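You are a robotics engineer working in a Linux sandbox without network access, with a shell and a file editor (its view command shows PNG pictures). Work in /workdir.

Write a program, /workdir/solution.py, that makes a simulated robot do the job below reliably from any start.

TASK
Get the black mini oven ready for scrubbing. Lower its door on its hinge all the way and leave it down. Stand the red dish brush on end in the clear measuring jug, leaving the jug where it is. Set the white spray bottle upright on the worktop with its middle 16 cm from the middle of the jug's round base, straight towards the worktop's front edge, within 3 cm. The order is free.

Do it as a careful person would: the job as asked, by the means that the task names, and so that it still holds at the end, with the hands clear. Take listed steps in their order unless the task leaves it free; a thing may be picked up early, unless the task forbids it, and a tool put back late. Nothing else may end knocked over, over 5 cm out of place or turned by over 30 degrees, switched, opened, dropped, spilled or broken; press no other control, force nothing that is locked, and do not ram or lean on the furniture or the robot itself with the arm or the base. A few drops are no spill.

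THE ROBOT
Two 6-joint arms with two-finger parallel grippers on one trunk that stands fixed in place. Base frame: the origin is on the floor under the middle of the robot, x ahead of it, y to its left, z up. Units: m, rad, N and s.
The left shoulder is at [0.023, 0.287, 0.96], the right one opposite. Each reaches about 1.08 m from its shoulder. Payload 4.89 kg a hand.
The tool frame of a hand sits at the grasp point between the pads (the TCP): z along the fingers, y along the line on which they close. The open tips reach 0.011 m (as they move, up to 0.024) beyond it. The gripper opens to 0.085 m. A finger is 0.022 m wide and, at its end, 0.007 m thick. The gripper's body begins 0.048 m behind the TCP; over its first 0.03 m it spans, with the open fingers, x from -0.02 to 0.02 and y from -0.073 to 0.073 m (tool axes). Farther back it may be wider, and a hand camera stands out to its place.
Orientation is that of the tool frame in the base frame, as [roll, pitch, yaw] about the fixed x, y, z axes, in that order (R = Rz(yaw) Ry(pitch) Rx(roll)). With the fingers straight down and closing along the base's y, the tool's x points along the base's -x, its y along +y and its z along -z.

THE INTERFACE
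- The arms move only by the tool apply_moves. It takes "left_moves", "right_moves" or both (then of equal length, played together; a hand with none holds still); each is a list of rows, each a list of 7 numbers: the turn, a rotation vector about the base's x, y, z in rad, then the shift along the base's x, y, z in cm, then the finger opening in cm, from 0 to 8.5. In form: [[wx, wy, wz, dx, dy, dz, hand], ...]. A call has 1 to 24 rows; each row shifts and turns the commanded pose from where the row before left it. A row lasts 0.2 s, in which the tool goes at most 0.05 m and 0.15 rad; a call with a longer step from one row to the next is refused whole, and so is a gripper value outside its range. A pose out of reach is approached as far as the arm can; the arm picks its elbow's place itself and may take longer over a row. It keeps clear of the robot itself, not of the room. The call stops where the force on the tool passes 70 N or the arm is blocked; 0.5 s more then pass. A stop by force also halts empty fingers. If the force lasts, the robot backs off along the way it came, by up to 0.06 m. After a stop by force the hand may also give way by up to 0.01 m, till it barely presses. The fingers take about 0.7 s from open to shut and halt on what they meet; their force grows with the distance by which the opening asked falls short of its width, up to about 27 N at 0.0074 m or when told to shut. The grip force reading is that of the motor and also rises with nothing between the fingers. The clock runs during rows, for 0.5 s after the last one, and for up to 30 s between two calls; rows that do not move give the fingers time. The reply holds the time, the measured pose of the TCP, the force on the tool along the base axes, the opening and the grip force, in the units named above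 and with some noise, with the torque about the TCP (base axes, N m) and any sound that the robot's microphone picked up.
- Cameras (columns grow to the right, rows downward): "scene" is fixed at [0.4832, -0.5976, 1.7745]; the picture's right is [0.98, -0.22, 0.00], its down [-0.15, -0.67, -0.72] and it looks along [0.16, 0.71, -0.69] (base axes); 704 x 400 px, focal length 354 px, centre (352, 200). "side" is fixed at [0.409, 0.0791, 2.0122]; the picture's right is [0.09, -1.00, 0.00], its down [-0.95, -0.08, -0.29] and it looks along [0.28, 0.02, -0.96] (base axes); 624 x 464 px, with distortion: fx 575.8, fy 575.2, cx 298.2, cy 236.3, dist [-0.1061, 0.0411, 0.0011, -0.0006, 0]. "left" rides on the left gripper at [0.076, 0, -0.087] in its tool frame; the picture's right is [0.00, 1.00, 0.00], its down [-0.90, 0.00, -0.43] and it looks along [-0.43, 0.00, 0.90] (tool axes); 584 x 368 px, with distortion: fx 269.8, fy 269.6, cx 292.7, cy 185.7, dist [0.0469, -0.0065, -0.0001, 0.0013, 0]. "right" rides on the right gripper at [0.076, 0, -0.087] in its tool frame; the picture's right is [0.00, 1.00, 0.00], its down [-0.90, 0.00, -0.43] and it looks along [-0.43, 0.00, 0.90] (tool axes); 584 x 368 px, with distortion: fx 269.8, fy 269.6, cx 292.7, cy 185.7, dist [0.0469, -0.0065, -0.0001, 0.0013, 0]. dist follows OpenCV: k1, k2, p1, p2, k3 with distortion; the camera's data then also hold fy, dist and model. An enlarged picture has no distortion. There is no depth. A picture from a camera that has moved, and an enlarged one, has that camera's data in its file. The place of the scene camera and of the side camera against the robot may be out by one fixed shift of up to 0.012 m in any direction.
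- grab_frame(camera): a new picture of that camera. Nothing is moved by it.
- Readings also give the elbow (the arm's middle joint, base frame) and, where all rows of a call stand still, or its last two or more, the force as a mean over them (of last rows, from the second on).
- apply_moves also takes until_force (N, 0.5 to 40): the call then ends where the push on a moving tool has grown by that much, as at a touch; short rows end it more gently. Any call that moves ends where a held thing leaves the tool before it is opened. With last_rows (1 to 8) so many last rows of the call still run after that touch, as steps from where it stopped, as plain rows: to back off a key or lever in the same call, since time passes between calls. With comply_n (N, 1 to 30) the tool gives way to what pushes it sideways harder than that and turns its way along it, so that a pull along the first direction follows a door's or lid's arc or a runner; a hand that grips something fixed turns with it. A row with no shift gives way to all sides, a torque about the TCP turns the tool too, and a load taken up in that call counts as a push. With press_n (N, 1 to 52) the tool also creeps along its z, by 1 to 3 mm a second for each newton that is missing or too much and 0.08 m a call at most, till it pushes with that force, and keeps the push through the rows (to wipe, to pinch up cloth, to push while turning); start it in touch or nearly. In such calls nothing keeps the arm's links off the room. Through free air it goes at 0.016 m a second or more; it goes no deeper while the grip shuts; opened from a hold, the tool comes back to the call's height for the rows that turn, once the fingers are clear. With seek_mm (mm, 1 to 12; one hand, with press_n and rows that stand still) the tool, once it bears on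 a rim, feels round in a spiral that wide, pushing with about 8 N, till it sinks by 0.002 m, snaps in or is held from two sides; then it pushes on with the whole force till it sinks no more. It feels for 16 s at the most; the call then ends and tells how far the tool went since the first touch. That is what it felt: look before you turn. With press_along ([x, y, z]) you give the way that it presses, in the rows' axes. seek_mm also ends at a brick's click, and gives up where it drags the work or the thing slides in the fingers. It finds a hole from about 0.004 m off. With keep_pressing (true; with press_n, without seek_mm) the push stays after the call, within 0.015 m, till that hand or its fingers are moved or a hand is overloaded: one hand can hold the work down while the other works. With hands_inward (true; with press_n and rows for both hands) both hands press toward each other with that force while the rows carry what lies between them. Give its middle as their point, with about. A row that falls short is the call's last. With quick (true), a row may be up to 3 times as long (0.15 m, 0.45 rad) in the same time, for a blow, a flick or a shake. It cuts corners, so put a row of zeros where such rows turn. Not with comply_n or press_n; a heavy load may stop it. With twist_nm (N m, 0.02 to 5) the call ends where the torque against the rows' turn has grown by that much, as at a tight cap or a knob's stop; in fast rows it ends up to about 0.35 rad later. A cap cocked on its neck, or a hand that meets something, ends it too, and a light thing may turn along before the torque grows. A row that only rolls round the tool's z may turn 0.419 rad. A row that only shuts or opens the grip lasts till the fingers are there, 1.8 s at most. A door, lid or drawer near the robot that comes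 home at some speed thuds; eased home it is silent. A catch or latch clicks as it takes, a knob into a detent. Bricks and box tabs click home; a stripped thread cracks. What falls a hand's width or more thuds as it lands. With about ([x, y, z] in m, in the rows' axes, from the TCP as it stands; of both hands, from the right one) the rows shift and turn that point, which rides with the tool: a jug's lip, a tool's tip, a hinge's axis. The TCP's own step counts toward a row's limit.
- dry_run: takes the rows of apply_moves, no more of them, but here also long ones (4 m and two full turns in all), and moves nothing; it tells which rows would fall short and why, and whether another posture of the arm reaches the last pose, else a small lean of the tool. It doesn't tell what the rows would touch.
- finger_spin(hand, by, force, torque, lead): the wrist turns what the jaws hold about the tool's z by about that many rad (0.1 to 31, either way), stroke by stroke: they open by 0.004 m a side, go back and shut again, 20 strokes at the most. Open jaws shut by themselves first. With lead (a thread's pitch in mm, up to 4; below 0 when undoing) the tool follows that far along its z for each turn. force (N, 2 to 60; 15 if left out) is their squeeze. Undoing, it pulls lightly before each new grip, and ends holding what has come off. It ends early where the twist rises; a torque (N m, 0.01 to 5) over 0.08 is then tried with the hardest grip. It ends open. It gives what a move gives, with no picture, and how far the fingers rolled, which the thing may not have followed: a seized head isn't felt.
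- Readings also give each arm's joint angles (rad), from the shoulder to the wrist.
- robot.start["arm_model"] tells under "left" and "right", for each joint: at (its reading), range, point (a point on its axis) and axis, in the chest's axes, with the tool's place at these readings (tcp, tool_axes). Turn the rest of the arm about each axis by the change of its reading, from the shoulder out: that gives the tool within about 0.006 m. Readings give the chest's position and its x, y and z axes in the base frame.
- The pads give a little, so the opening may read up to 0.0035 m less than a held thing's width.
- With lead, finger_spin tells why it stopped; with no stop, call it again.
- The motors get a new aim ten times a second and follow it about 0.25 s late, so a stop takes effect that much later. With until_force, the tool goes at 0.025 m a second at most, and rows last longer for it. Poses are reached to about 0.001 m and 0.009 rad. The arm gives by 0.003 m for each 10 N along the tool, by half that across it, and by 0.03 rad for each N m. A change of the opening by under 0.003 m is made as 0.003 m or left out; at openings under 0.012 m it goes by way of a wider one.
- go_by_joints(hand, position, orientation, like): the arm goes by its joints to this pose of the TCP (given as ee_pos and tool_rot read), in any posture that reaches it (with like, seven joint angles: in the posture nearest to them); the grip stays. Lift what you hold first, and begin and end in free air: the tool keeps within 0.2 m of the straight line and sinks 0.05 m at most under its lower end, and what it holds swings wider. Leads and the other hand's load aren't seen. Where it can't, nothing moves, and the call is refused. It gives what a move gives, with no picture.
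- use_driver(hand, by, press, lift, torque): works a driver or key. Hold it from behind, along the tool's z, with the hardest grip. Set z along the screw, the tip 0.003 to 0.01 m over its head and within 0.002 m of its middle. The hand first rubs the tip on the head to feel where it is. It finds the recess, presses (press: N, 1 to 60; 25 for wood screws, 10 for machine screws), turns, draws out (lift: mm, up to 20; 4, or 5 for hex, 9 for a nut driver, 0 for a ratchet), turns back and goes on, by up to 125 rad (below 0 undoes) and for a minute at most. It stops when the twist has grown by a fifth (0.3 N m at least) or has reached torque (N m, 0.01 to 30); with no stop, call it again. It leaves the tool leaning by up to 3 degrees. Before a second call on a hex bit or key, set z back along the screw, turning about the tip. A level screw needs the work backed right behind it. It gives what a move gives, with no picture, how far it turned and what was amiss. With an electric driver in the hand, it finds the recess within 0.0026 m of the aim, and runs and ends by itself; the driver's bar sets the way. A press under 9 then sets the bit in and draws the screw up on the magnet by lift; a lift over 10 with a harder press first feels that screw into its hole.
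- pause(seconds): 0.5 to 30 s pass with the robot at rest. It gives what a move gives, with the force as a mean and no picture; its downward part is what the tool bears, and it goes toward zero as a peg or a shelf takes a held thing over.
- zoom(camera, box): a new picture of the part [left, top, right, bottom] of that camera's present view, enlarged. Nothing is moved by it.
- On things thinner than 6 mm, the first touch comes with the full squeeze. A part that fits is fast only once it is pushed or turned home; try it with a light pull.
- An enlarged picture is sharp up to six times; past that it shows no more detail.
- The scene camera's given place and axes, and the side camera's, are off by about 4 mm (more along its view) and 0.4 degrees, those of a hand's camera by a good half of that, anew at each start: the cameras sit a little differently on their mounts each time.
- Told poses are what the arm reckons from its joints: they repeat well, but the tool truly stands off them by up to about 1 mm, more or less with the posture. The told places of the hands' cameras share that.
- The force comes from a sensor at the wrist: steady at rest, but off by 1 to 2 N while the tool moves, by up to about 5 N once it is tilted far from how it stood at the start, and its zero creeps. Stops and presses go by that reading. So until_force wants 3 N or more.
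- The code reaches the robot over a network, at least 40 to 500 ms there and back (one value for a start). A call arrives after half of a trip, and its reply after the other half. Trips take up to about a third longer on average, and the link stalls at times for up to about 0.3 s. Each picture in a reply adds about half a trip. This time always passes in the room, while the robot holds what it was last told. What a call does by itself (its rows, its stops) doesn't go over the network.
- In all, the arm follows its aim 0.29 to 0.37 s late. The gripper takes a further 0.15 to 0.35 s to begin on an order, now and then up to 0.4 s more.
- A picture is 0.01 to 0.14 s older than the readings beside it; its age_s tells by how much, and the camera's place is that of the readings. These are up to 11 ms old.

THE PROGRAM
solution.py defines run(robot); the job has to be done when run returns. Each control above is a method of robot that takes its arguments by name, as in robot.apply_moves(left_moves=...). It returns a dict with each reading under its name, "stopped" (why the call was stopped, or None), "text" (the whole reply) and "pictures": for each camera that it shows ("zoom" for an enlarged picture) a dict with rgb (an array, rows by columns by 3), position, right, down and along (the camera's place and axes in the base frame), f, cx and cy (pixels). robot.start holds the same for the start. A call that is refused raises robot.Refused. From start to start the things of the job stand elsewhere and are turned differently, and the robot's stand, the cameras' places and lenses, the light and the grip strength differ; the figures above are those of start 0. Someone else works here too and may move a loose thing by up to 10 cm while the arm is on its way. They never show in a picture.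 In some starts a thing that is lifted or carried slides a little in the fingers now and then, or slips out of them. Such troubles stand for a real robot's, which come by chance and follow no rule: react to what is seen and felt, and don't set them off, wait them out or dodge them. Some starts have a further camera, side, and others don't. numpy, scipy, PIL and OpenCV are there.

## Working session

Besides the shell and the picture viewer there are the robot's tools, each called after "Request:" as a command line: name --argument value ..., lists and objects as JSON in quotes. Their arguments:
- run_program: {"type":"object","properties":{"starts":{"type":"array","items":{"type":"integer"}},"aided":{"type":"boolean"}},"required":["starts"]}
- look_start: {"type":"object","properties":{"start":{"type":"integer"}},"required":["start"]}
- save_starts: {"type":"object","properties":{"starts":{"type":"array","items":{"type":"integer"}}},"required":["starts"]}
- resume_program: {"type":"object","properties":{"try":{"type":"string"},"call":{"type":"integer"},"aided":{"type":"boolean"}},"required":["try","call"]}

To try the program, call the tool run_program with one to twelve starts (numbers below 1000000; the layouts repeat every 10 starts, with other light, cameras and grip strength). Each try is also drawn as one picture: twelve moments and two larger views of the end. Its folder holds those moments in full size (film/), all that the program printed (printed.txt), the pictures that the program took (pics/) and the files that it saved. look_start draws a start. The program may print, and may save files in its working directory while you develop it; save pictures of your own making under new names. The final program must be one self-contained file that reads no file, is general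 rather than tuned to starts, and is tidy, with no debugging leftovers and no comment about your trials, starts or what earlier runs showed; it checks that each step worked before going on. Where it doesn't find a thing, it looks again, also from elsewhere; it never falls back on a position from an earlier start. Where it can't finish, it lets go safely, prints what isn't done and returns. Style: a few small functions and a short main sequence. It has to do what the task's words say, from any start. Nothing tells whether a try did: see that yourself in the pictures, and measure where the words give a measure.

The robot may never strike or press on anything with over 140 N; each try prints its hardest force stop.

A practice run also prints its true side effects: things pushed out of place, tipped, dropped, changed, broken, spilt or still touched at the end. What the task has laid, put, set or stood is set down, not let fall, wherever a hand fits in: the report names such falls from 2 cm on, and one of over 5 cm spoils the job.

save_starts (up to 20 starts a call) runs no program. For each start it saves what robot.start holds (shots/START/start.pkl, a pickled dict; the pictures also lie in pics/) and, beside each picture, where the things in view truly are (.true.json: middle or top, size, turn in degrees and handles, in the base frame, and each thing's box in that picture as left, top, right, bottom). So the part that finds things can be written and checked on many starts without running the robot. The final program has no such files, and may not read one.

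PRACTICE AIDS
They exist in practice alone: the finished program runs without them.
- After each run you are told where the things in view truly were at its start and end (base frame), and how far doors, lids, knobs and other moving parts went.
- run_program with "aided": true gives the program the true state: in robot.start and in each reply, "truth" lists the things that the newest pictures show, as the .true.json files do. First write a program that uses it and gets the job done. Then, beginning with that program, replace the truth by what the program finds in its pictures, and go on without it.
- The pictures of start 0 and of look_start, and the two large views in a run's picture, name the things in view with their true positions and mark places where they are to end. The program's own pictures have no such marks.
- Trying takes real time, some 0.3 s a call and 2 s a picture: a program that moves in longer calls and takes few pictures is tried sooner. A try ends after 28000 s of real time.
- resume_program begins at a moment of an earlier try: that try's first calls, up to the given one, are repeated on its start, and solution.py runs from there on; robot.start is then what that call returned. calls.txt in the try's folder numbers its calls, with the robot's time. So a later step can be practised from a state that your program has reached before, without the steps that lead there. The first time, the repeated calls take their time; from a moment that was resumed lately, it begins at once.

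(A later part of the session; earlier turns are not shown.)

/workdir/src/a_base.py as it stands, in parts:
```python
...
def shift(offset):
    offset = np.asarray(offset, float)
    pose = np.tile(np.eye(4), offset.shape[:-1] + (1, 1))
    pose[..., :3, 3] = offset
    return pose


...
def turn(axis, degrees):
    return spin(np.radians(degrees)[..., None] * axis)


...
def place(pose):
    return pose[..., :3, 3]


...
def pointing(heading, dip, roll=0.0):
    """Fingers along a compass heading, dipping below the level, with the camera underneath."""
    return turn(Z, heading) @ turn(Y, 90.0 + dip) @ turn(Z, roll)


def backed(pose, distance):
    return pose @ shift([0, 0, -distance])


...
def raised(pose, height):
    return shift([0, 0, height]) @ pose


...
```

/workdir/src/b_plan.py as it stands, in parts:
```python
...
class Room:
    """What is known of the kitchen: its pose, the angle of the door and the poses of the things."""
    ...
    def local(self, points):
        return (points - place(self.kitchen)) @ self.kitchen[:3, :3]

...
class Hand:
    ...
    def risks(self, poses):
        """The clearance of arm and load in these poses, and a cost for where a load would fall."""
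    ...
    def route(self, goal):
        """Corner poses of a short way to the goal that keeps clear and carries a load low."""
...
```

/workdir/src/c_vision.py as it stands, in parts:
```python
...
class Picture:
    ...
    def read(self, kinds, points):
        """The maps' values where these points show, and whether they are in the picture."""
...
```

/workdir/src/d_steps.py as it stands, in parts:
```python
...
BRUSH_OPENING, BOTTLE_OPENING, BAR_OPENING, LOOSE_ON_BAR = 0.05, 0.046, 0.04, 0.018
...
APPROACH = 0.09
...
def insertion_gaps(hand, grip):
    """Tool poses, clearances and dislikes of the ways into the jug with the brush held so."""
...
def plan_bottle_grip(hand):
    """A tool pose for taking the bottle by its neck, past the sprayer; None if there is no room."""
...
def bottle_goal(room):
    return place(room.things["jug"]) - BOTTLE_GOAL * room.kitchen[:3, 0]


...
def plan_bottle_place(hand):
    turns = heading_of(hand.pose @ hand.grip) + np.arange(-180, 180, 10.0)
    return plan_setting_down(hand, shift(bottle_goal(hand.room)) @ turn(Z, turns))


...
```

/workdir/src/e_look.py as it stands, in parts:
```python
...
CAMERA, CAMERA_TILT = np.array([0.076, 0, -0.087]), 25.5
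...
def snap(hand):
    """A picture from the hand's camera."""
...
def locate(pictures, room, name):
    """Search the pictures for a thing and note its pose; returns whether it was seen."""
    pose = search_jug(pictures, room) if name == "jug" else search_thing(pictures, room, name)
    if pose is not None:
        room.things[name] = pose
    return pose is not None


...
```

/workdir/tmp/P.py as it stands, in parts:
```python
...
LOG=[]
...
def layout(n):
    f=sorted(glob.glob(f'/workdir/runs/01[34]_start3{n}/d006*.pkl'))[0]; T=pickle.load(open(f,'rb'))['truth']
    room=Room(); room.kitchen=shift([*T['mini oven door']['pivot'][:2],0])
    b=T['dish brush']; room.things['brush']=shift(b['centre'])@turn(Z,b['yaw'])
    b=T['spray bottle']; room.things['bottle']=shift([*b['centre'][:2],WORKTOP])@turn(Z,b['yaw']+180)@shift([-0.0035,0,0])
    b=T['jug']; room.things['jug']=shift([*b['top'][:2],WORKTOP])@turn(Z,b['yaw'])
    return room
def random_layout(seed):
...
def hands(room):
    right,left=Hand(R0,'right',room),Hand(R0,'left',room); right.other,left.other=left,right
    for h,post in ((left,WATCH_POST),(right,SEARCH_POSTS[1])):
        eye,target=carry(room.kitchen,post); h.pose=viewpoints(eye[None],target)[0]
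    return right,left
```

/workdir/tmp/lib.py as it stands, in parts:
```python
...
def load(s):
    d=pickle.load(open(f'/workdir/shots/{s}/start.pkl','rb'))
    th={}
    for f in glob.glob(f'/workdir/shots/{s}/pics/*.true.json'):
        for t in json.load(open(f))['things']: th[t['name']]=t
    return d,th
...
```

```bash
cd /workdir && grep -v "^move\|  still\|^post\|held .* False\|truth" runs/025_start80/log.txt | cut -c1-200; ls runs/025_start80 | tr '\n' ' ' | cut -c1-1800; ls runs/024_start80 runs/024_start80/pics | head -30
```

```text
  search oven [0.725 0.266 0.   ] 0.385 0.6989
  search oven [0.724 0.267 0.   ] -0.3824 0.773
  search bottle [ 0.858 -0.049  0.91 ] yaw 90.644 up 1.0 share 0.7499 found 0.023 [ 1.     0.274  0.563 -0.002  0.002 -0.002]
  search brush [ 0.592 -0.17   0.93 ] yaw 103.7378 up 1.0 share 0.8085 found 0.0225 [1.    0.662 0.711 0.986 0.703 0.694]
  search jug [ 0.755 -0.134  0.91 ] -90.0 0.8714 1.5386
DUE ['stand_brush', 'place_bottle', 'lower_door']
brush grip right -0.047 10.0 0.0 0.0 0.0449 0.0144 0.0129
  near brush 0.8231 0.0251 [ 0.593 -0.168  0.93 ] 103.3051 change 0.0022
  near brush 0.8437 0.0294 [ 0.593 -0.168  0.93 ] 103.1273 change 0.001
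  jug still [1.] [0.935]
insertion 17 0.0142
route right gap 0.0284 cost 1.3717 [ 0.603 -0.215  0.976  0.637 -0.235  0.978  0.67  -0.155  1.266  0.766 -0.157  1.256]
  jug still [1.] [0.911]
insertion 17 0.0142
floor [-0. -0. -0.]
  search bottle [ 0.858 -0.049  0.91 ] yaw 88.9395 up 1.0 share 0.7732 found 0.0237 [ 0.989  0.26   0.418 -0.003  0.016 -0.015  1.   ]
  search brush [ 0.744 -0.173  1.026] yaw 65.868 up -0.3124 share 0.6627 found 0.0108 [-0.456  0.051  1.     0.992  0.785  0.781 -0.589]
  search jug [ 0.756 -0.134  0.91 ] -90.0 0.855 1.4824
DUE ['place_bottle', 'lower_door']
bottle grip 5.0 20.0 0.0 0.0382 0.0077
route right gap 0.0408 cost 0.6568 [ 0.517 -0.329  1.307  0.604 -0.289  1.261  0.805 -0.189  1.192  0.864 -0.14   1.138]
  near bottle 0.7606 0.014 [ 0.854 -0.049  0.91 ] 88.169 change 0.0045
  near bottle 0.8287 0.0143 [ 0.857 -0.05   0.91 ] 87.1857 change 0.0033
  jug still [1.] [0.881]
set down [ 0.596 -0.133  0.91 ] 87.1787 0.04
route right gap 0.0199 cost 1.2177 [ 0.858 -0.056  1.125  0.909 -0.314  1.126  0.653 -0.339  1.122  0.597 -0.139  1.125]
  jug still [1.] [0.892]
set down [ 0.596 -0.133  0.91 ] 87.0641 0.04
floor [0.001 0.    0.   ]
route right gap 0.0398 cost 0.6363 [ 0.599 -0.208  1.107  0.489 -0.208  1.11   0.514 -0.108  1.28   0.525 -0.084  1.303]
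  search bottle [ 0.598 -0.131  0.91 ] yaw 89.8718 up 1.0 share 0.6805 found 0.0167 [ 0.986 -0.03  -0.005 -0.026  0.053 -0.035  1.   ]
  search brush [ 0.744 -0.174  1.026] yaw 66.9157 up -0.3033 share 0.6745 found 0.0098 [-0.524 -0.55   0.992  0.817  1.     0.804  0.997]
  search jug [ 0.755 -0.135  0.91 ] -87.0 0.629 0.9525
DUE ['lower_door']
  search door 0.5 0.7897 0.3057
door plan right [-0.035 10.    90.   ] 0.0147
route right gap 0.0174 cost 0.6216 [0.451 0.271 0.936 0.394 0.189 0.98  0.49  0.205 1.094 0.492 0.272 1.063]
pressed [0.    0.    0.011]
route left gap 0.0327 cost 0.0696 [0.43  0.675 1.304 0.428 0.694 1.306 0.426 0.713 1.307 0.424 0.731 1.309]
  search door 85.5 0.828 0.2363
route right gap 0.0339 cost 0.6744 [ 0.492  0.272  1.063  0.503  0.154  1.143  0.514  0.035  1.223  0.525 -0.084  1.303]
  search bottle [ 0.599 -0.132  0.91 ] yaw 94.1051 up 1.0 share 0.6825 found 0.017 [ 1.    -0.022  0.015 -0.006 -0.018  0.052  0.995]
  search brush [ 0.743 -0.174  1.026] yaw 67.2651 up -0.2916 share 0.6869 found 0.01 [-0.515 -0.546  0.993  0.812  1.     0.806  0.994]
  search jug [ 0.755 -0.134  0.91 ] -90.0 0.627 0.9004
DUE []
calls.txt d001_left_findkitchen.pkl d002_right_findkitchen.pkl d003_left_findkitchen.pkl d004_right_survey.pkl d005_left_survey.pkl d006_right_survey.pkl d007_left_anythingshifted.pkl d008_right_anythingshifted.pkl d009_left_anythingshifted.pkl d010_right_anythingshifted.pkl d011_left_anythingshifted.pkl d012_right_anythingshifted.pkl d013_left_anythingshifted.pkl d014_right_anythingshifted.pkl d015_left_closein.pkl d016_right_closein.pkl d017_left_closein.pkl d018_right_closein.pkl d019_left_anythingshifted.pkl d020_right_anythingshifted.pkl d021_left_watchjug.pkl d022_left_anythingshifted.pkl d023_right_anythingshifted.pkl d024_left_anythingshifted.pkl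 d025_right_anythingshifted.pkl d026_left_anythingshifted.pkl d027_right_anythingshifted.pkl d028_left_anythingshifted.pkl d029_right_anythingshifted.pkl d030_left_anythingshifted.pkl d031_right_anythingshifted.pkl d032_left_anythingshifted.pkl d033_right_anythingshifted.pkl d034_left_watchjug.pkl d035_right_survey.pkl d036_left_survey.pkl d037_right_survey.pkl d038_left_anythingshifted.pkl d039_right_anythingshifted.pkl d040_left_anythingshifted.pkl d041_right_anythingshifted.pkl d042_left_anythingshifted.pkl d043_right_anythingshifted.pkl d044_left_anythingshifted.pkl d045_right_anythingshifted.pkl d046_left_anythingshifted.pkl d047_right_anythingshifted.pkl d048_left_closein.pkl d049_right_closein.pkl d050_left_closein.pkl d051_right_closein.pkl d052_left_anythingshifted.pkl d053_right_anythingshifted.pkl d054_left_watchjug.pkl d055_left_anythingshifted.pkl d056_right_anythingshifted.pkl d057_left_anythingshifted.pkl d058_right_anythingshifted.pkl d059_left_anythingshifted.pkl d060_right_anythingshifted.pkl d061_left_anythingshifted.pkl d062_right_anythingshifted.pkl d063_left_anythingshifted.pkl d064_right_anythingsh
runs/024_start80:
calls.txt
film
film.png
pics
printed.txt
solution.py

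runs/024_start80/pics:
000_left.json
000_left.png
000_right.json
000_right.png
000_scene.json
000_scene.png
000_side.json
000_side.png
003_left.json
003_left.png
004_right.json
004_right.png
008_left.json
008_left.png
009_right.json
009_right.png
011_left.json
011_left.png
014_right.json
014_right.png
017_left.json
```

```bash
cd /workdir && ls runs/024_start80/pics | grep png | tr '\n' ' '; cat runs/024_start80/pics/062_right.json; cat > tmp/k1.py <<'E'
exec(open('/workdir/tmp/P.py').read())
import json
from PIL import Image
RUN='/workdir/runs/024_start80/pics/'
def cam(n):
    f=glob.glob(RUN+f'{n:03d}_*.json')[0]; d=json.load(open(f)); d['rgb']=np.array(Image.open(f[:-4]+'png').convert('RGB')); d['side']=f.split('_')[-1][:-5]; return d
def tool(d):
    Rc=np.array([d['right'],d['down'],d['along']]).T; Rt=np.array([[0,1,0],[-0.9026,0,-0.4305],[-0.4305,0,0.9026]]).T
    u,_,v=np.linalg.svd(Rc@Rt.T); P=np.eye(4); P[:3,:3]=u@v; P[:3,3]=np.array(d['position'])-P[:3,:3]@CAMERA; return P
room=Room(); room.kitchen=shift([0.724,0.267,0])@turn(Z,-0.2)
right,left=hands(room); H={'right':right,'left':left}
def pic(n):
    d=cam(n); h=H[d['side']]; h.pose=tool(d)
    class T:
        def grab_frame(s,camera): return {'pictures':{camera:d}}
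    h.robot=T(); return snap(h)
room.things['bottle']=shift([.858,-.049,.91])@turn(Z,90); room.things['jug']=shift([.755,-.134,.91])@turn(Z,-90)
for ns in ((62,63,65),(105,106,108)):
    ps=[pic(n) for n in ns]
    for name in ('bottle','brush','jug'): locate(ps,room,name)
    print('\n'.join(LOG)); LOG.clear()
    if ns[0]==62: things=dict(room.things)
pickle.dump((things,dict(room.things),tool(cam(93)),tool(cam(92)),tool(cam(133))),open('/workdir/tmp/k1.pkl','wb'))
print(tool(cam(93)),tool(cam(133)))
E
python3 tmp/k1.py
```

```text
000_left.png 000_right.png 000_scene.png 000_side.png 003_left.png 004_right.png 008_left.png 009_right.png 011_left.png 014_right.png 017_left.png 018_right.png 020_left.png 021_right.png 023_left.png 024_right.png 027_left.png 028_right.png 029_left.png 030_right.png 033_left.png 034_right.png 039_left.png 040_right.png 041_left.png 044_left.png 045_right.png 047_left.png 048_right.png 051_left.png 052_right.png 054_left.png 055_right.png 058_left.png 059_right.png 061_left.png 062_right.png 063_left.png 074_right.png 075_left.png 078_right.png 081_left.png 082_right.png 084_left.png 085_right.png 087_left.png 088_right.png 091_left.png 092_right.png 094_left.png 095_right.png 097_left.png 098_right.png 099_left.png 100_right.png 103_left.png 104_right.png 109_left.png 110_right.png 111_left.png 112_left.png 114_right.png 115_left.png 125_right.png 126_left.png 129_right.png 132_left.png 133_right.png 135_left.png 136_right.png 138_left.png 139_right.png 141_left.png 142_right.png 145_left.png 146_right.png 147_left.png 148_right.png 150_left.png 151_right.png 156_left.png 157_right.png 158_left.png 161_left.png 162_right.png 164_left.png 165_right.png 168_left.png 169_right.png 171_left.png 172_right.png 175_left.png 176_right.png 178_left.png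 179_right.png 182_left.png 183_right.png 184_left.png 193_right.png 194_left.png 196_right.png 199_left.png 216_left.png 219_right.png 222_left.png 224_right.png {"position": [0.6659, -0.1744, 1.2027], "right": [-0.2535, 0.9544, 0.1581], "down": [-0.1626, -0.2031, 0.9655], "along": [0.9536, 0.2191, 0.2066], "f": 269.8, "cx": 292.7, "cy": 185.7, "fy": 269.6, "dist": [0.0469, -0.0065, -0.0001, 0.0013, 0], "model": "radial", "age_s": 0.031}Traceback (most recent call last):
  File "/workdir/tmp/k1.py", line 19, in <module>
    ps=[pic(n) for n in ns]
        ~~~^^^
  File "/workdir/tmp/k1.py", line 13, in pic
    d=cam(n); h=H[d['side']]; h.pose=tool(d)
  File "/workdir/tmp/k1.py", line 6, in cam
    f=glob.glob(RUN+f'{n:03d}_*.json')[0]; d=json.load(open(f)); d['rgb']=np.array(Image.open(f[:-4]+'png').convert('RGB')); d['side']=f.split('_')[-1][:-5]; return d
      ~~~~~~~~~~~~~~~~~~~~~~~~~~~~~~~~^^^
IndexError: list index out of range
```

```bash
cd /workdir && python3 - <<'E'
s=open('tmp/k1.py').read()
s=s.replace("def cam(n):\n    f=glob.glob(RUN+f'{n:03d}_*.json')[0];","CALLS=[int(l.split()[0]) for l in open(RUN+'../calls.txt') if 'grab_frame' in l]\nFILES=dict(zip(CALLS,[f for f in sorted(glob.glob(RUN+'*.json')) if '/000_' not in f]))\ndef cam(n):\n    f=FILES[n];")
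open('tmp/k1.py','w').write(s)
E
python3 tmp/k1.py
```

```text
  search bottle [ 0.859 -0.049  0.91 ] yaw 90.89 up 1.0 share 0.747 found 0.023 [ 1.     0.262  0.399 -0.003  0.002 -0.01   0.996]
  search brush [ 0.746 -0.174  1.025] yaw 63.785 up -0.327 share 0.673 found 0.011 [-0.486  0.009  0.993  0.791  1.     0.78 ]
  search jug [ 0.755 -0.135  0.91 ] -87.0 0.857 1.363
  search bottle [ 0.856 -0.049  0.91 ] yaw 93.452 up 1.0 share 0.734 found 0.023 [ 1.     0.265  0.557  0.04  -0.024  0.002  0.99 ]
  search brush [ 0.746 -0.173  1.026] yaw 67.469 up -0.309 share 0.654 found 0.011 [-0.457  0.138  0.979  0.785  0.783  1.     0.99 ]
  search jug [ 0.755 -0.133  0.91 ] -87.0 0.855 1.498
[[-0.008 -1.     0.025  0.855]
 [-0.344  0.026  0.938 -0.054]
 [-0.939 -0.001 -0.344  1.124]
 [ 0.     0.     0.     1.   ]] [[ 0.005 -1.    -0.003  0.853]
 [-0.351 -0.005  0.936 -0.056]
 [-0.936 -0.003 -0.351  1.124]
 [ 0.     0.     0.     1.   ]]
```

```bash
cd /workdir && cat > tmp/k2.py <<'E'
exec(open('/workdir/tmp/P.py').read())
th1,th2,t1,tl,t2=pickle.load(open('/workdir/tmp/k1.pkl','rb'))
rng=np.random.default_rng(1)
for k in range(14):
    room=Room(); room.kitchen=shift([0.724,0.267,0])@turn(Z,rng.normal()*0.4)
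    right,left=hands(room); left.pose=tl; room.things=dict(th1)
    b=shift([*(rng.normal(size=2)*0.002),0])@room.things.pop('bottle')@turn(Z,rng.normal()*2)
    right.pose=t1; right.opening=0; right.gap=0.03; right.held='bottle'; right.grip=np.linalg.inv(raised(t1,-0.018))@b
    t=time.time()
    try:
        way=plan_bottle_place(right); r=right.route(way[0]); print(round(time.time()-t,1),LOG[-2:], right.risks(right.pose[None])[0])
    except Trouble as e: print(round(time.time()-t,1),e,LOG[-2:], right.risks(right.pose[None])[0])
E
python3 tmp/k2.py
```

```text
2.1 ['set down [ 0.595 -0.135  0.91 ] 88.283 0.04', 'route right gap 0.02 cost 1.179 [ 0.855 -0.054  1.124  0.877 -0.317  1.12   0.67  -0.351  1.125  0.589 -0.141  1.124]'] [0.029]
1.9 ['set down [ 0.595 -0.136  0.91 ] 92.052 0.04', 'route right gap 0.022 cost 1.12 [ 0.855 -0.054  1.124  0.881 -0.325  1.126  0.687 -0.333  1.125  0.59  -0.14   1.124]'] [0.03]
5.0 there is no clear way for the right arm ['set down [ 0.595 -0.135  0.91 ] 91.983 0.04', 'route right gap 0.002 cost 3.363 [ 0.855 -0.054  1.124  0.8   -0.011  1.14   0.642 -0.016  1.133  0.59  -0.14   1.124]'] [0.03]
5.4 there is no clear way for the right arm ['set down [ 0.595 -0.134  0.91 ] 92.087 0.04', 'route right gap 0.002 cost 3.606 [ 0.855 -0.054  1.124  0.784 -0.01   1.139  0.559 -0.02   1.145  0.591 -0.138  1.124]'] [0.029]
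2.3 ['set down [ 0.595 -0.135  0.91 ] 90.375 0.04', 'route right gap 0.02 cost 1.217 [ 0.855 -0.054  1.124  0.882 -0.316  1.12   0.623 -0.334  1.123  0.592 -0.138  1.124]'] [0.027]
5.5 there is no clear way for the right arm ['set down [ 0.595 -0.135  0.91 ] 92.903 0.04', 'route right gap -0.0 cost 3.681 [ 0.855 -0.054  1.124  0.797 -0.018  1.14   0.589 -0.014  1.123  0.592 -0.142  1.124]'] [0.03]
5.7 there is no clear way for the right arm ['set down [ 0.595 -0.132  0.91 ] 90.045 0.04', 'route right gap 0.001 cost 3.616 [ 0.855 -0.054  1.124  0.793 -0.013  1.143  0.616 -0.014  1.137  0.595 -0.136  1.124]'] [0.025]
5.7 there is no clear way for the right arm ['set down [ 0.595 -0.135  0.91 ] 88.666 0.04', 'route right gap 0.002 cost 3.346 [ 0.855 -0.054  1.124  0.796 -0.015  1.146  0.583 -0.019  1.121  0.591 -0.144  1.124]'] [0.03]
5.7 there is no clear way for the right arm ['set down [ 0.595 -0.134  0.91 ] 92.216 0.04', 'route right gap 0.002 cost 3.313 [ 0.855 -0.054  1.124  0.782 -0.014  1.145  0.593 -0.015  1.121  0.587 -0.141  1.124]'] [0.03]
5.7 there is no clear way for the right arm ['set down [ 0.595 -0.134  0.91 ] 91.108 0.04', 'route right gap 0.001 cost 3.356 [ 0.855 -0.054  1.124  0.79  -0.009  1.146  0.635 -0.018  1.133  0.594 -0.14   1.124]'] [0.026]
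5.7 there is no clear way for the right arm ['set down [ 0.595 -0.133  0.91 ] 89.0 0.04', 'route right gap 0.002 cost 3.587 [ 0.855 -0.054  1.124  0.822 -0.013  1.145  0.647 -0.009  1.131  0.592 -0.138  1.124]'] [0.027]
5.7 there is no clear way for the right arm ['set down [ 0.595 -0.135  0.91 ] 89.877 0.04', 'route right gap 0.002 cost 3.361 [ 0.855 -0.054  1.124  0.796 -0.01   1.152  0.601 -0.018  1.121  0.591 -0.14   1.124]'] [0.029]
2.2 ['set down [ 0.595 -0.136  0.91 ] 89.253 0.04', 'route right gap 0.022 cost 1.114 [ 0.855 -0.054  1.124  0.881 -0.325  1.126  0.686 -0.335  1.125  0.589 -0.141  1.124]'] [0.03]
5.4 there is no clear way for the right arm ['set down [ 0.595 -0.136  0.91 ] 88.746 0.04', 'route right gap 0.002 cost 3.36 [ 0.855 -0.054  1.124  0.8   -0.012  1.138  0.666 -0.018  1.143  0.592 -0.142  1.124]'] [0.028]
```

```bash
cd /workdir && nproc && wc -l tmp/j*.py tmp/i*.py && cat tmp/j6.py | head -60; cat tmp/az.py; python3 tmp/az.py '0[12][79012]*'
```

```text
2
   26 tmp/j1.py
   20 tmp/j2.py
   18 tmp/j3.py
   21 tmp/j4.py
   22 tmp/j5.py
    6 tmp/j6.py
   13 tmp/jugcrop.py
   27 tmp/i1.py
    6 tmp/i2.py
   13 tmp/i3.py
   12 tmp/i4.py
   11 tmp/i5.py
   10 tmp/i6.py
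   12 tmp/i7.py
  217 total
from V import *
fs=[glob.glob(f'/workdir/runs/017_start57/d{k:03d}*.pkl')[0] for k in range(238,244)]
ims=[]
for f in fs:
    d=rec(f); ims.append(cv2.resize(und(d)[::-1,::-1],None,fx=0.72,fy=0.72))
cv2.imwrite('hid.png',np.vstack([np.hstack(ims[:3]),np.hstack(ims[3:])]))
import re,glob,sys,numpy as np
for f in sorted(glob.glob(f'/workdir/runs/{sys.argv[1]}_start*/log.txt')):
    ins=g=None; armed=False; last=None
    for l in open(f):
        if l.startswith('brush grip'): g=l.split()[3:7]
        if l.startswith('insertion'): ins=l.split()[1:]
        if l.startswith('set down'): ins=None
        if l.startswith('floor') and ins: armed=l.split('[')[1].strip('] \n').split()[2]
        if 'truth' in l:
            m=eval(l[l.index('['):l.index(')] ')+2]); B,J=m[0],m[1]
            if armed:
                d=np.subtract(B[1],J[1]); p=int(ins[0])
                print(f.split('/')[3][:11],g,'head',-60+15*(p//3),'lean',(0,-35,35)[p%3],'gap',ins[1],'floor',armed,'| before',last[2:], np.round(np.subtract(last[1],J[1])[:2],3),'-> az',round(np.degrees(np.arctan2(d[1],d[0]))),'r',round(np.hypot(*d[:2]),3),B[1][2],B[2:]); armed=False; ins=None
            last=B
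017_start43 ['-0.047', '10.0', '-12.0', '0.0'] head -30 lean 0 gap 0.0166 floor 0.003 | before (88.0, 84) [ 0.001 -0.023] -> az -129 r 0.04 1.028 (21.0, 107)
017_start50 ['-0.047', '10.0', '0.0', '0.0'] head 15 lean -35 gap 0.0142 floor -0.001 | before (58.0, 98) [-0.009 -0.02 ] -> az -153 r 0.04 1.028 (24.0, 111)
017_start51 ['-0.047', '10.0', '0.0', '0.0'] head 15 lean 35 gap 0.0142 floor -0. | before (125.0, 87) [ 0.012 -0.017] -> az -101 r 0.041 1.029 (56.0, 105)
017_start52 ['-0.047', '10.0', '0.0', '0.0'] head 15 lean -35 gap 0.0142 floor -0.005 | before (51.0, 98) [-0.008 -0.015] -> az -131 r 0.037 1.027 (62.0, 112)
017_start57 ['-0.047', '10.0', '0.0', '0.0'] head 0 lean 0 gap 0.0145 floor -0.013 | before (90.0, 91) [-0.017  0.   ] -> az 180 r 0.03 1.023 (-16.0, 108)
017_start59 ['-0.047', '10.0', '0.0', '0.0'] head 15 lean -35 gap 0.0149 floor -0.004 | before (53.0, 97) [-0.013 -0.015] -> az -137 r 0.04 1.028 (47.0, 110)
019_start59 ['-0.047', '10.0', '0.0', '0.0'] head 15 lean 35 gap 0.0154 floor -0.001 | before (128.0, 86) [ 0.008 -0.015] -> az -104 r 0.04 1.029 (63.0, 108)
020_start57 ['-0.047', '10.0', '0.0', '0.0'] head 15 lean 35 gap 0.0145 floor -0.003 | before (102.0, 91) [ 0.015 -0.012] -> az -96 r 0.037 1.025 (51.0, 107)
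020_start63 ['-0.047', '10.0', '-12.0', '0.0'] head 0 lean -35 gap 0.0159 floor -0.003 | before (55.0, 94) [-0.012 -0.017] -> az -143 r 0.03 1.022 (33.0, 114)
020_start63 ['-0.08', '40.0', '-180.0', '0.0'] head 15 lean -35 gap 0.0286 floor -0.001 | before (41.0, 100) [ 0.    -0.018] -> az -133 r 0.038 1.027 (32.0, 110)
020_start64 ['-0.047', '10.0', '0.0', '0.0'] head -30 lean 0 gap 0.0144 floor -0.002 | before (101.0, 83) [ 0.006 -0.025] -> az 54 r 0.031 1.023 (-146.0, 106)
020_start65 ['-0.047', '10.0', '0.0', '0.0'] head 15 lean 35 gap 0.0149 floor -0.005 | before (124.0, 87) [ 0.011 -0.014] -> az -108 r 0.039 1.026 (43.0, 112)
020_start66 ['-0.047', '10.0', '12.0', '0.0'] head -30 lean 0 gap 0.0155 floor 0. | before (89.0, 87) [ 0.    -0.019] -> az -133 r 0.038 1.026 (30.0, 112)
020_start68 ['-0.047', '10.0', '0.0', '0.0'] head 15 lean 35 gap 0.0143 floor -0.002 | before (107.0, 90) [ 0.018 -0.015] -> az -126 r 0.031 1.023 (31.0, 104)
021_start73 ['-0.047', '10.0', '-12.0', '0.0'] head -15 lean 35 gap 0.0164 floor -0.001 | before (125.0, 81) [ 0.009 -0.017] -> az -117 r 0.042 1.03 (49.0, 107)
021_start77 ['-0.047', '10.0', '0.0', '0.0'] head 15 lean 35 gap 0.0149 floor -0.002 | before (124.0, 87) [ 0.014 -0.02 ] -> az -122 r 0.038 1.026 (34.0, 109)
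```

```bash
cd /workdir && cat > tmp/k3.py <<'E'
exec(open('/workdir/tmp/P.py').read())
def stood(room,az):
    # brush leaning towards az in the jug, as observed
    j=place(room.things['jug']); ref=pickle.load(open('/workdir/tmp/k1.pkl','rb'))[0]
    b=shift(-place(ref['jug']))@ref['brush']; a0=np.degrees(np.arctan2(b[1,3],b[0,3]))
    room.things['brush']=shift(j)@turn(Z,az-a0)@b
def chainrun(room,rng):
    right,left=hands(room); out=[]
    stood(room,rng.uniform(-150,-95))
    t=time.time()
    try:
        tool=plan_bottle_grip(right)
        if tool is None: return 'NOGRIP'
        right.opening=BOTTLE_OPENING; LOG.clear(); right.route(backed(tool,APPROACH)); out.append(LOG[-1].split()[3] if LOG else '-')
        right.held='bottle'; right.grip=np.linalg.inv(tool)@room.things.pop('bottle'); right.pose=raised(tool,0.018); right.opening=0; right.gap=0.03
        way=plan_bottle_place(right); LOG.clear(); r=right.route(way[0]); out.append(' '.join(LOG[-1].split()[3:6:2]) if LOG else '-'); out.append(str(np.round(place(np.array(r))[:2]-place(room.things['jug']),2).ravel()))
    except Trouble as e: out.append('FAIL '+str(e)+LOG[-1])
    return ' | '.join(out)+f' {time.time()-t:.1f}s'
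if __name__=='__main__':
    mode,a,b=sys.argv[1],int(sys.argv[2]),int(sys.argv[3])
    for k in range(a,b):
        rng=np.random.default_rng(k)
        if mode=='real':
            room=layout(k%10); room.kitchen=room.kitchen@shift([*rng.normal(size=2)*0.002,0])@turn(Z,rng.normal()*0.4)
            for n in ('jug','bottle'): room.things[n]=shift([*rng.normal(size=2)*0.002,0])@room.things[n]@turn(Z,rng.normal()*2)
        else: room=random_layout(k)
        print(k,np.round(room.local(place(room.things['jug']))[:2],2),np.round(room.local(place(room.things['bottle']))[:2],2),chainrun(room,rng),flush=True)
E
export OMP_NUM_THREADS=1 OPENBLAS_NUM_THREADS=1; (python3 tmp/k3.py real 0 30 > tmp/o1.txt &  python3 tmp/k3.py rand 0 30 > tmp/o2.txt; wait); cut -c1-170 tmp/o1.txt tmp/o2.txt
```

```text
0 [ 0.03 -0.41] [ 0.13 -0.32] 0.038 | FAIL there is no clear way for the right armroute right gap 0.003 cost 3.134 [ 0.862 -0.055  1.125  0.815 -0.014  1.136  0.66  -0.01
1 [ 0.02 -0.47] [ 0.11 -0.32] 0.038 | 0.026 1.182 | [-0.13  0.18  0.25 -0.14  0.17  0.22] 4.4s
2 [ 0.1  -0.48] [ 0.17 -0.31] - | 0.028 0.452 | [ 0.07  0.17  0.21 -0.15  0.15  0.22] 2.7s
3 [ 0.1  -0.59] [ 0.19 -0.41] 0.029 | 0.024 0.382 | [-0.03  0.18  0.21 -0.17  0.04  0.21] 4.7s
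4 [ 0.16 -0.48] [ 0.19 -0.29] - | 0.012 0.508 | [-0.06  0.15  0.22 -0.18  0.08  0.21] 2.6s
5 [ 0.08 -0.5 ] [ 0.2  -0.48] 0.038 | 0.025 1.422 | [ 0.09  0.15  0.25 -0.13  0.2   0.23] 4.5s
6 [ 0.16 -0.5 ] [ 0.2  -0.29] - | 0.012 0.516 | [ 0.04  0.21  0.22 -0.16  0.08  0.22] 2.8s
7 [ 0.16 -0.5 ] [ 0.19 -0.3 ] - | 0.022 0.396 | [ 0.03  0.19  0.22 -0.16  0.12  0.22] 2.6s
8 [ 0.09 -0.51] [ 0.19 -0.28] 0.036 | 0.012 1.135 | [ 0.08  0.19  0.25 -0.18  0.16  0.22] 4.5s
9 [ 0.15 -0.53] [ 0.21 -0.34] 0.037 | 0.038 0.328 | [-0.07  0.18  0.22 -0.16 -0.    0.22] 4.1s
10 [ 0.03 -0.4 ] [ 0.14 -0.32] 0.039 | FAIL there is no clear way for the right armroute right gap 0.003 cost 3.508 [ 0.861 -0.055  1.125  0.845 -0.016  1.143  0.604 -0.0
11 [ 0.02 -0.47] [ 0.11 -0.32] 0.041 | 0.032 0.604 | [ 0.05  0.15  0.22 -0.1   0.15  0.22] 4.3s
12 [ 0.11 -0.49] [ 0.17 -0.32] - | 0.036 0.344 | [-0.07  0.17  0.22 -0.16  0.03  0.22] 2.5s
13 [ 0.1  -0.59] [ 0.19 -0.41] 0.045 | 0.039 0.371 | [-0.03  0.18  0.22 -0.16  0.07  0.22] 4.0s
14 [ 0.16 -0.47] [ 0.19 -0.28] 0.035 | 0.012 0.585 | [ 0.03  0.18  0.22 -0.16  0.08  0.22] 3.7s
15 [ 0.08 -0.5 ] [ 0.2  -0.48] 0.028 | 0.024 1.475 | [ 0.1   0.12  0.27 -0.12  0.18  0.21] 3.9s
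16 [ 0.16 -0.5 ] [ 0.2  -0.29] - | 0.012 0.505 | [-0.03  0.16  0.21 -0.18  0.08  0.21] 2.4s
17 [ 0.15 -0.5 ] [ 0.19 -0.31] 0.037 | 0.026 0.362 | [ 0.03  0.19  0.21 -0.16  0.12  0.21] 4.2s
18 [ 0.07 -0.5 ] [ 0.19 -0.28] 0.042 | 0.012 1.406 | [-0.09  0.16  0.26 -0.15  0.1   0.22] 4.4s
19 [ 0.14 -0.53] [ 0.2  -0.35] 0.05 | 0.045 0.337 | [-0.06  0.18  0.22 -0.16  0.03  0.22] 4.6s
20 [ 0.03 -0.41] [ 0.13 -0.33] 0.043 | 0.022 1.331 | [ 0.22 -0.13  0.22 -0.09 -0.23  0.21] 3.9s
21 [ 0.03 -0.47] [ 0.11 -0.32] 0.039 | 0.031 0.547 | [ 0.08  0.15  0.22 -0.16  0.16  0.22] 3.7s
22 [ 0.11 -0.48] [ 0.18 -0.3 ] - | 0.024 0.457 | [ 0.06  0.17  0.22 -0.16  0.12  0.22] 2.2s
23 [ 0.1 -0.6] [ 0.2  -0.41] - | 0.022 0.404 | [-0.02  0.18  0.22 -0.16  0.08  0.22] 2.3s
24 [ 0.16 -0.48] [ 0.19 -0.29] 0.044 | 0.012 0.532 | [-0.06  0.14  0.22 -0.18  0.08  0.21] 4.1s
25 [ 0.08 -0.51] [ 0.2  -0.48] 0.039 | 0.018 1.58 | [ 0.06  0.16  0.26 -0.16  0.13  0.21] 4.2s
26 [ 0.16 -0.49] [ 0.2  -0.28] - | 0.012 0.521 | [ 0.04  0.2   0.22 -0.16  0.07  0.22] 2.1s
27 [ 0.15 -0.5 ] [ 0.19 -0.31] 0.049 | 0.025 0.371 | [ 0.03  0.19  0.22 -0.16  0.11  0.22] 3.8s
28 [ 0.08 -0.5 ] [ 0.19 -0.28] 0.03 | 0.012 1.131 | [ 0.01  0.16  0.25 -0.07  0.19  0.23] 3.8s
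29 [ 0.14 -0.53] [ 0.2  -0.35] 0.037 | 0.032 0.339 | [-0.06  0.18  0.22 -0.16 -0.    0.22] 4.4s
0 [ 0.17 -0.56] [ 0.2 -0.4] 0.037 | 0.038 0.299 | [-0.09  0.16  0.22 -0.16 -0.01  0.22] 4.7s
1 [ 0.16 -0.48] [ 0.14 -0.31] - | 0.026 0.274 | [-0.03  0.17  0.22 -0.16  0.07  0.22] 2.6s
2 [ 0.17 -0.55] [ 0.17 -0.31] - | 0.033 0.299 | [-0.    0.23  0.22 -0.16  0.03  0.22] 2.5s
3 [ 0.17 -0.48] [ 0.11 -0.35] 0.032 | 0.028 0.228 | [-0.06  0.13  0.21 -0.16  0.08  0.21] 4.4s
4 [ 0.2  -0.55] [ 0.17 -0.35] - | 0.036 0.25 | [-0.03  0.19  0.22 -0.16  0.03  0.22] 2.5s
5 [ 0.13 -0.52] [ 0.11 -0.35] - | 0.036 0.27 | [-0.02  0.16  0.22 -0.16  0.11  0.22] 2.5s
6 [ 0.11 -0.51] [ 0.22 -0.32] NOGRIP
7 [ 0.17 -0.53] [ 0.14 -0.3 ] - | 0.015 0.334 | [-0.07  0.15  0.21 -0.14  0.08  0.21] 2.6s
8 [ 0.1  -0.45] [ 0.2  -0.35] 0.039 | 0.014 1.685 | [-0.01  0.16  0.25 -0.16  0.07  0.22] 4.4s
9 [ 0.17 -0.55] [ 0.21 -0.31] - | 0.029 0.359 | [ 0.04  0.24  0.22 -0.16  0.07  0.22] 2.5s
10 [ 0.09 -0.48] [ 0.14 -0.32] - | 0.031 0.351 | [-0.08  0.15  0.22 -0.16  0.04  0.22] 2.8s
11 [ 0.11 -0.49] [ 0.18 -0.37] 0.039 | 0.022 1.127 | [ 0.09  0.16  0.21 -0.13  0.16  0.24] 4.6s
12 [ 0.05 -0.48] [ 0.11 -0.37] 0.045 | 0.017 1.112 | [ 0.06  0.16  0.22 -0.14  0.16  0.24] 4.3s
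13 [ 0.05 -0.48] [ 0.22 -0.39] NOGRIP
14 [ 0.16 -0.55] [ 0.18 -0.31] - | 0.032 0.32 | [ 0.01  0.23  0.22 -0.16  0.03  0.22] 2.5s
15 [ 0.1  -0.55] [ 0.17 -0.38] - | 0.035 0.332 | [-0.06  0.17  0.22 -0.16  0.04  0.22] 2.4s
16 [ 0.11 -0.52] [ 0.21 -0.36] 0.035 | 0.015 0.481 | [-0.01  0.19  0.22 -0.13  0.1   0.21] 4.3s
17 [ 0.13 -0.51] [ 0.13 -0.35] - | 0.029 0.306 | [-0.13  0.15  0.22 -0.16 -0.    0.22] 2.4s
18 [ 0.09 -0.55] [ 0.22 -0.33] NOGRIP
19 [ 0.09 -0.55] [ 0.14 -0.31] - | 0.015 0.442 | [ 0.03  0.23  0.22 -0.16  0.07  0.22] 2.4s
20 [ 0.07 -0.49] [ 0.15 -0.39] 0.038 | 0.014 1.116 | [ 0.07  0.16  0.22 -0.15  0.17  0.24] 4.1s
21 [ 0.19 -0.51] [ 0.15 -0.32] - | 0.041 0.233 | [-0.04  0.19  0.22 -0.16  0.03  0.22] 2.1s
22 [ 0.14 -0.55] [ 0.16 -0.36] - | 0.036 0.292 | [ 0.01  0.19  0.22 -0.16  0.07  0.22] 2.1s
23 [ 0.07 -0.54] [ 0.18 -0.3 ] NOGRIP
24 [ 0.14 -0.49] [ 0.17 -0.33] 0.033 | 0.031 0.327 | [-0.09  0.15  0.22 -0.16 -0.    0.22] 3.9s
25 [ 0.09 -0.5 ] [ 0.15 -0.38] 0.022 | 0.015 1.085 | [ 0.01  0.19  0.25 -0.15  0.15  0.22] 4.4s
26 [ 0.13 -0.51] [ 0.22 -0.34] - | 0.029 0.373 | [-0.04  0.17  0.22 -0.17  0.08  0.22] 2.3s
27 [ 0.07 -0.51] [ 0.21 -0.31] NOGRIP
28 [ 0.1  -0.45] [ 0.2  -0.39] 0.017 | 0.014 1.604 | [ 0.15 -0.17  0.22 -0.16 -0.2   0.21] 4.4s
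29 [ 0.17 -0.47] [ 0.22 -0.3 ] 0.038 | 0.017 0.525 | [ 0.04  0.17  0.21 -0.16  0.12  0.22] 4.5s
```

```bash
cd /workdir && cat > tmp/k4.py <<'E'
exec(open('/workdir/tmp/k3.py').read().split("if __name__")[0])
def best(right):
    global choose
    box=[]; old=choose
    def c(gaps,dislike,enough=0.03): box.append(gaps.max()); return old(gaps,dislike,enough)
    choose=c
    try: plan_bottle_grip(right)
    finally: choose=old
    return round(float(box[0]),3)
for n in range(10):
    room=layout(n); right,left=hands(room); room.things.pop('brush'); r=[best(right)]
    for az in range(-180,180,30): stood(room,az); r.append(best(right))
    print('L',n,np.round(place(room.kitchen)[:2],2),np.round(room.local(place(room.things['jug']))[:2],2),np.round(room.local(place(room.things['bottle']))[:2],2),r)
for k in (6,13,18,23,27):
    room=random_layout(k); right,left=hands(room); room.things.pop('brush'); r=[best(right)]
    for az in range(-180,180,30): stood(room,az); r.append(best(right))
    print(k,np.round(place(room.kitchen)[:2],2),np.round(room.local(place(room.things['jug']))[:2],2),np.round(room.local(place(room.things['bottle']))[:2],2),r)
E
python3 tmp/k4.py
```

```text
L 0 [0.73 0.27] [ 0.03 -0.4 ] [ 0.13 -0.32] [0.053, 0.053, 0.053, 0.053, 0.052, 0.022, 0.005, -0.01, -0.012, -0.0, 0.036, 0.053, 0.053]
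L 1 [0.78 0.27] [ 0.02 -0.47] [ 0.11 -0.32] [0.042, 0.042, 0.038, 0.028, 0.034, 0.034, 0.034, 0.034, 0.005, -0.012, -0.006, 0.03, 0.042]
L 2 [0.78 0.27] [ 0.11 -0.49] [ 0.17 -0.31] [0.043, 0.019, 0.033, 0.043, 0.043, 0.043, 0.043, 0.043, 0.04, 0.007, -0.004, 0.005, 0.026]
L 3 [0.83 0.27] [ 0.1 -0.6] [ 0.2  -0.41] [0.045, -0.001, 0.014, 0.032, 0.045, 0.045, 0.045, 0.045, 0.03, 0.004, -0.008, 0.006, 0.009]
L 4 [0.73 0.32] [ 0.16 -0.48] [ 0.19 -0.29] [0.041, 0.033, 0.038, 0.041, 0.041, 0.041, 0.041, 0.041, 0.041, 0.031, 0.004, 0.001, 0.016]
L 5 [0.73 0.32] [ 0.08 -0.51] [ 0.2  -0.48] [0.05, 0.05, 0.05, 0.05, 0.041, 0.006, -0.013, -0.007, 0.007, 0.036, 0.05, 0.05, 0.05]
L 6 [0.78 0.37] [ 0.16 -0.5 ] [ 0.2  -0.29] [0.04, 0.037, 0.034, 0.037, 0.04, 0.04, 0.04, 0.04, 0.04, 0.038, 0.012, 0.012, 0.026]
L 7 [0.78 0.32] [ 0.16 -0.5 ] [ 0.19 -0.3 ] [0.054, 0.037, 0.049, 0.053, 0.054, 0.054, 0.054, 0.054, 0.054, 0.032, 0.002, 0.005, 0.016]
L 8 [0.63 0.32] [ 0.08 -0.5 ] [ 0.19 -0.28] [0.05, 0.048, 0.042, 0.042, 0.042, 0.035, 0.033, 0.027, 0.032, 0.028, 0.042, 0.048, 0.048]
L 9 [0.83 0.22] [ 0.14 -0.53] [ 0.2  -0.35] [0.048, 0.024, 0.044, 0.048, 0.048, 0.048, 0.048, 0.048, 0.048, 0.014, -0.002, -0.003, 0.006]
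6 [0.73 0.27] [ 0.11 -0.51] [ 0.22 -0.32] [0.052, 0.01, -0.01, 0.004, 0.022, 0.033, 0.033, 0.033, 0.021, 0.007, 0.012, 0.041, 0.036]
13 [0.8  0.36] [ 0.05 -0.48] [ 0.22 -0.39] [0.018, 0.018, 0.013, -0.007, -0.018, 0.003, 0.002, -0.018, -0.013, -0.002, 0.018, 0.018, 0.018]
18 [0.7  0.33] [ 0.09 -0.55] [ 0.22 -0.33] [0.051, 0.017, 0.008, 0.004, -0.005, 0.02, 0.021, 0.02, 0.02, 0.02, 0.034, 0.036, 0.027]
23 [0.77 0.32] [ 0.07 -0.54] [ 0.18 -0.3 ] [0.033, -0.018, -0.027, -0.021, 0.012, 0.02, 0.023, 0.029, 0.021, 0.021, 0.018, 0.017, -0.008]
27 [0.77 0.26] [ 0.07 -0.51] [ 0.21 -0.31] [0.033, -0.015, -0.026, -0.025, -0.013, 0.019, 0.021, 0.019, 0.019, 0.019, 0.026, 0.014, -0.002]
```

```bash
cd /workdir && cat > tmp/k5.py <<'E'
exec(open('/workdir/tmp/k3.py').read().split("if __name__")[0])
def one(room):
    right,left=hands(room); out=[]
    room.things['brush']=room.kitchen@shift([-0.1,-0.75,0.93])@turn(Z,90)
    tool=room.things['brush']@shift([-0.047,0,0.007])@pointing(180,100); grip=np.linalg.inv(tool)@room.things['brush']
    tools,gaps,dis=insertion_gaps(right,grip); out.append(round(float(gaps.max()),3))
    for yaw in (90,0,-90):
        room.things['bottle']=shift(bottle_goal(room))@turn(Z,yaw)
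        tools,gaps,dis=insertion_gaps(right,grip); out.append(gaps.reshape(10,3).max(1).round(3)) if yaw==90 else out.append(round(float(gaps.max()),3))
    return out
for n in range(10):
    room=layout(n); print('L',n,np.round(place(room.things['jug'])[:2],2),*one(room))
for k in (6,13,18,23,27):
    room=random_layout(k); print(k,np.round(place(room.things['jug'])[:2],2),*one(room))
E
python3 tmp/k5.py
```

```text
L 0 [ 0.76 -0.14] 0.012 [-0.113 -0.042 -0.056 -0.047 -0.051 -0.035  0.002  0.013  0.007 -0.062] 0.013 0.013
L 1 [ 0.8 -0.2] 0.012 [-0.093 -0.042 -0.051 -0.047 -0.051 -0.035  0.002  0.013  0.007 -0.062] 0.013 0.013
L 2 [ 0.88 -0.22] 0.012 [-0.084 -0.045 -0.047 -0.047 -0.051 -0.035  0.002  0.013  0.007 -0.062] 0.013 0.013
L 3 [ 0.93 -0.33] 0.013 [-0.051 -0.051 -0.035 -0.047 -0.051 -0.035  0.002  0.013 -0.054 -0.093] 0.013 0.013
L 4 [ 0.89 -0.16] 0.012 [-0.102 -0.041 -0.052 -0.047 -0.051 -0.035  0.002  0.013  0.007 -0.062] 0.013 0.013
L 5 [ 0.81 -0.19] 0.012 [-0.094 -0.041 -0.052 -0.047 -0.051 -0.035  0.002  0.013  0.007 -0.062] 0.013 0.013
L 6 [ 0.93 -0.13] 0.012 [-0.102 -0.091 -0.053 -0.047 -0.051 -0.035  0.002  0.013  0.006 -0.062] 0.013 0.013
L 7 [ 0.93 -0.18] 0.012 [-0.102 -0.05  -0.049 -0.047 -0.051 -0.035  0.002  0.013  0.007 -0.062] 0.013 0.013
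L 8 [ 0.7  -0.18] 0.012 [-0.112 -0.042 -0.055 -0.047 -0.051 -0.035  0.002  0.013  0.007 -0.062] 0.013 0.013
L 9 [ 0.97 -0.31] 0.013 [-0.068 -0.05  -0.036 -0.047 -0.051 -0.035  0.002  0.013  0.007 -0.062] 0.013 0.013
6 [ 0.84 -0.24] 0.013 [-0.078 -0.045 -0.046 -0.047 -0.051 -0.035  0.002  0.013 -0.006 -0.061] 0.013 0.013
13 [ 0.86 -0.12] 0.012 [-0.098 -0.041 -0.055 -0.047 -0.051 -0.035  0.002  0.013  0.009 -0.062] 0.013 0.013
18 [ 0.8  -0.22] 0.013 [-0.089 -0.043 -0.05  -0.047 -0.051 -0.035  0.002  0.013 -0.006 -0.061] 0.013 0.013
23 [ 0.84 -0.23] 0.012 [-0.065 -0.044 -0.048 -0.047 -0.051 -0.035  0.002  0.013  0.006 -0.062] 0.013 0.013
27 [ 0.83 -0.25] 0.012 [-0.064 -0.046 -0.045 -0.047 -0.051 -0.035  0.002  0.013  0.012 -0.052] 0.013 0.013
```

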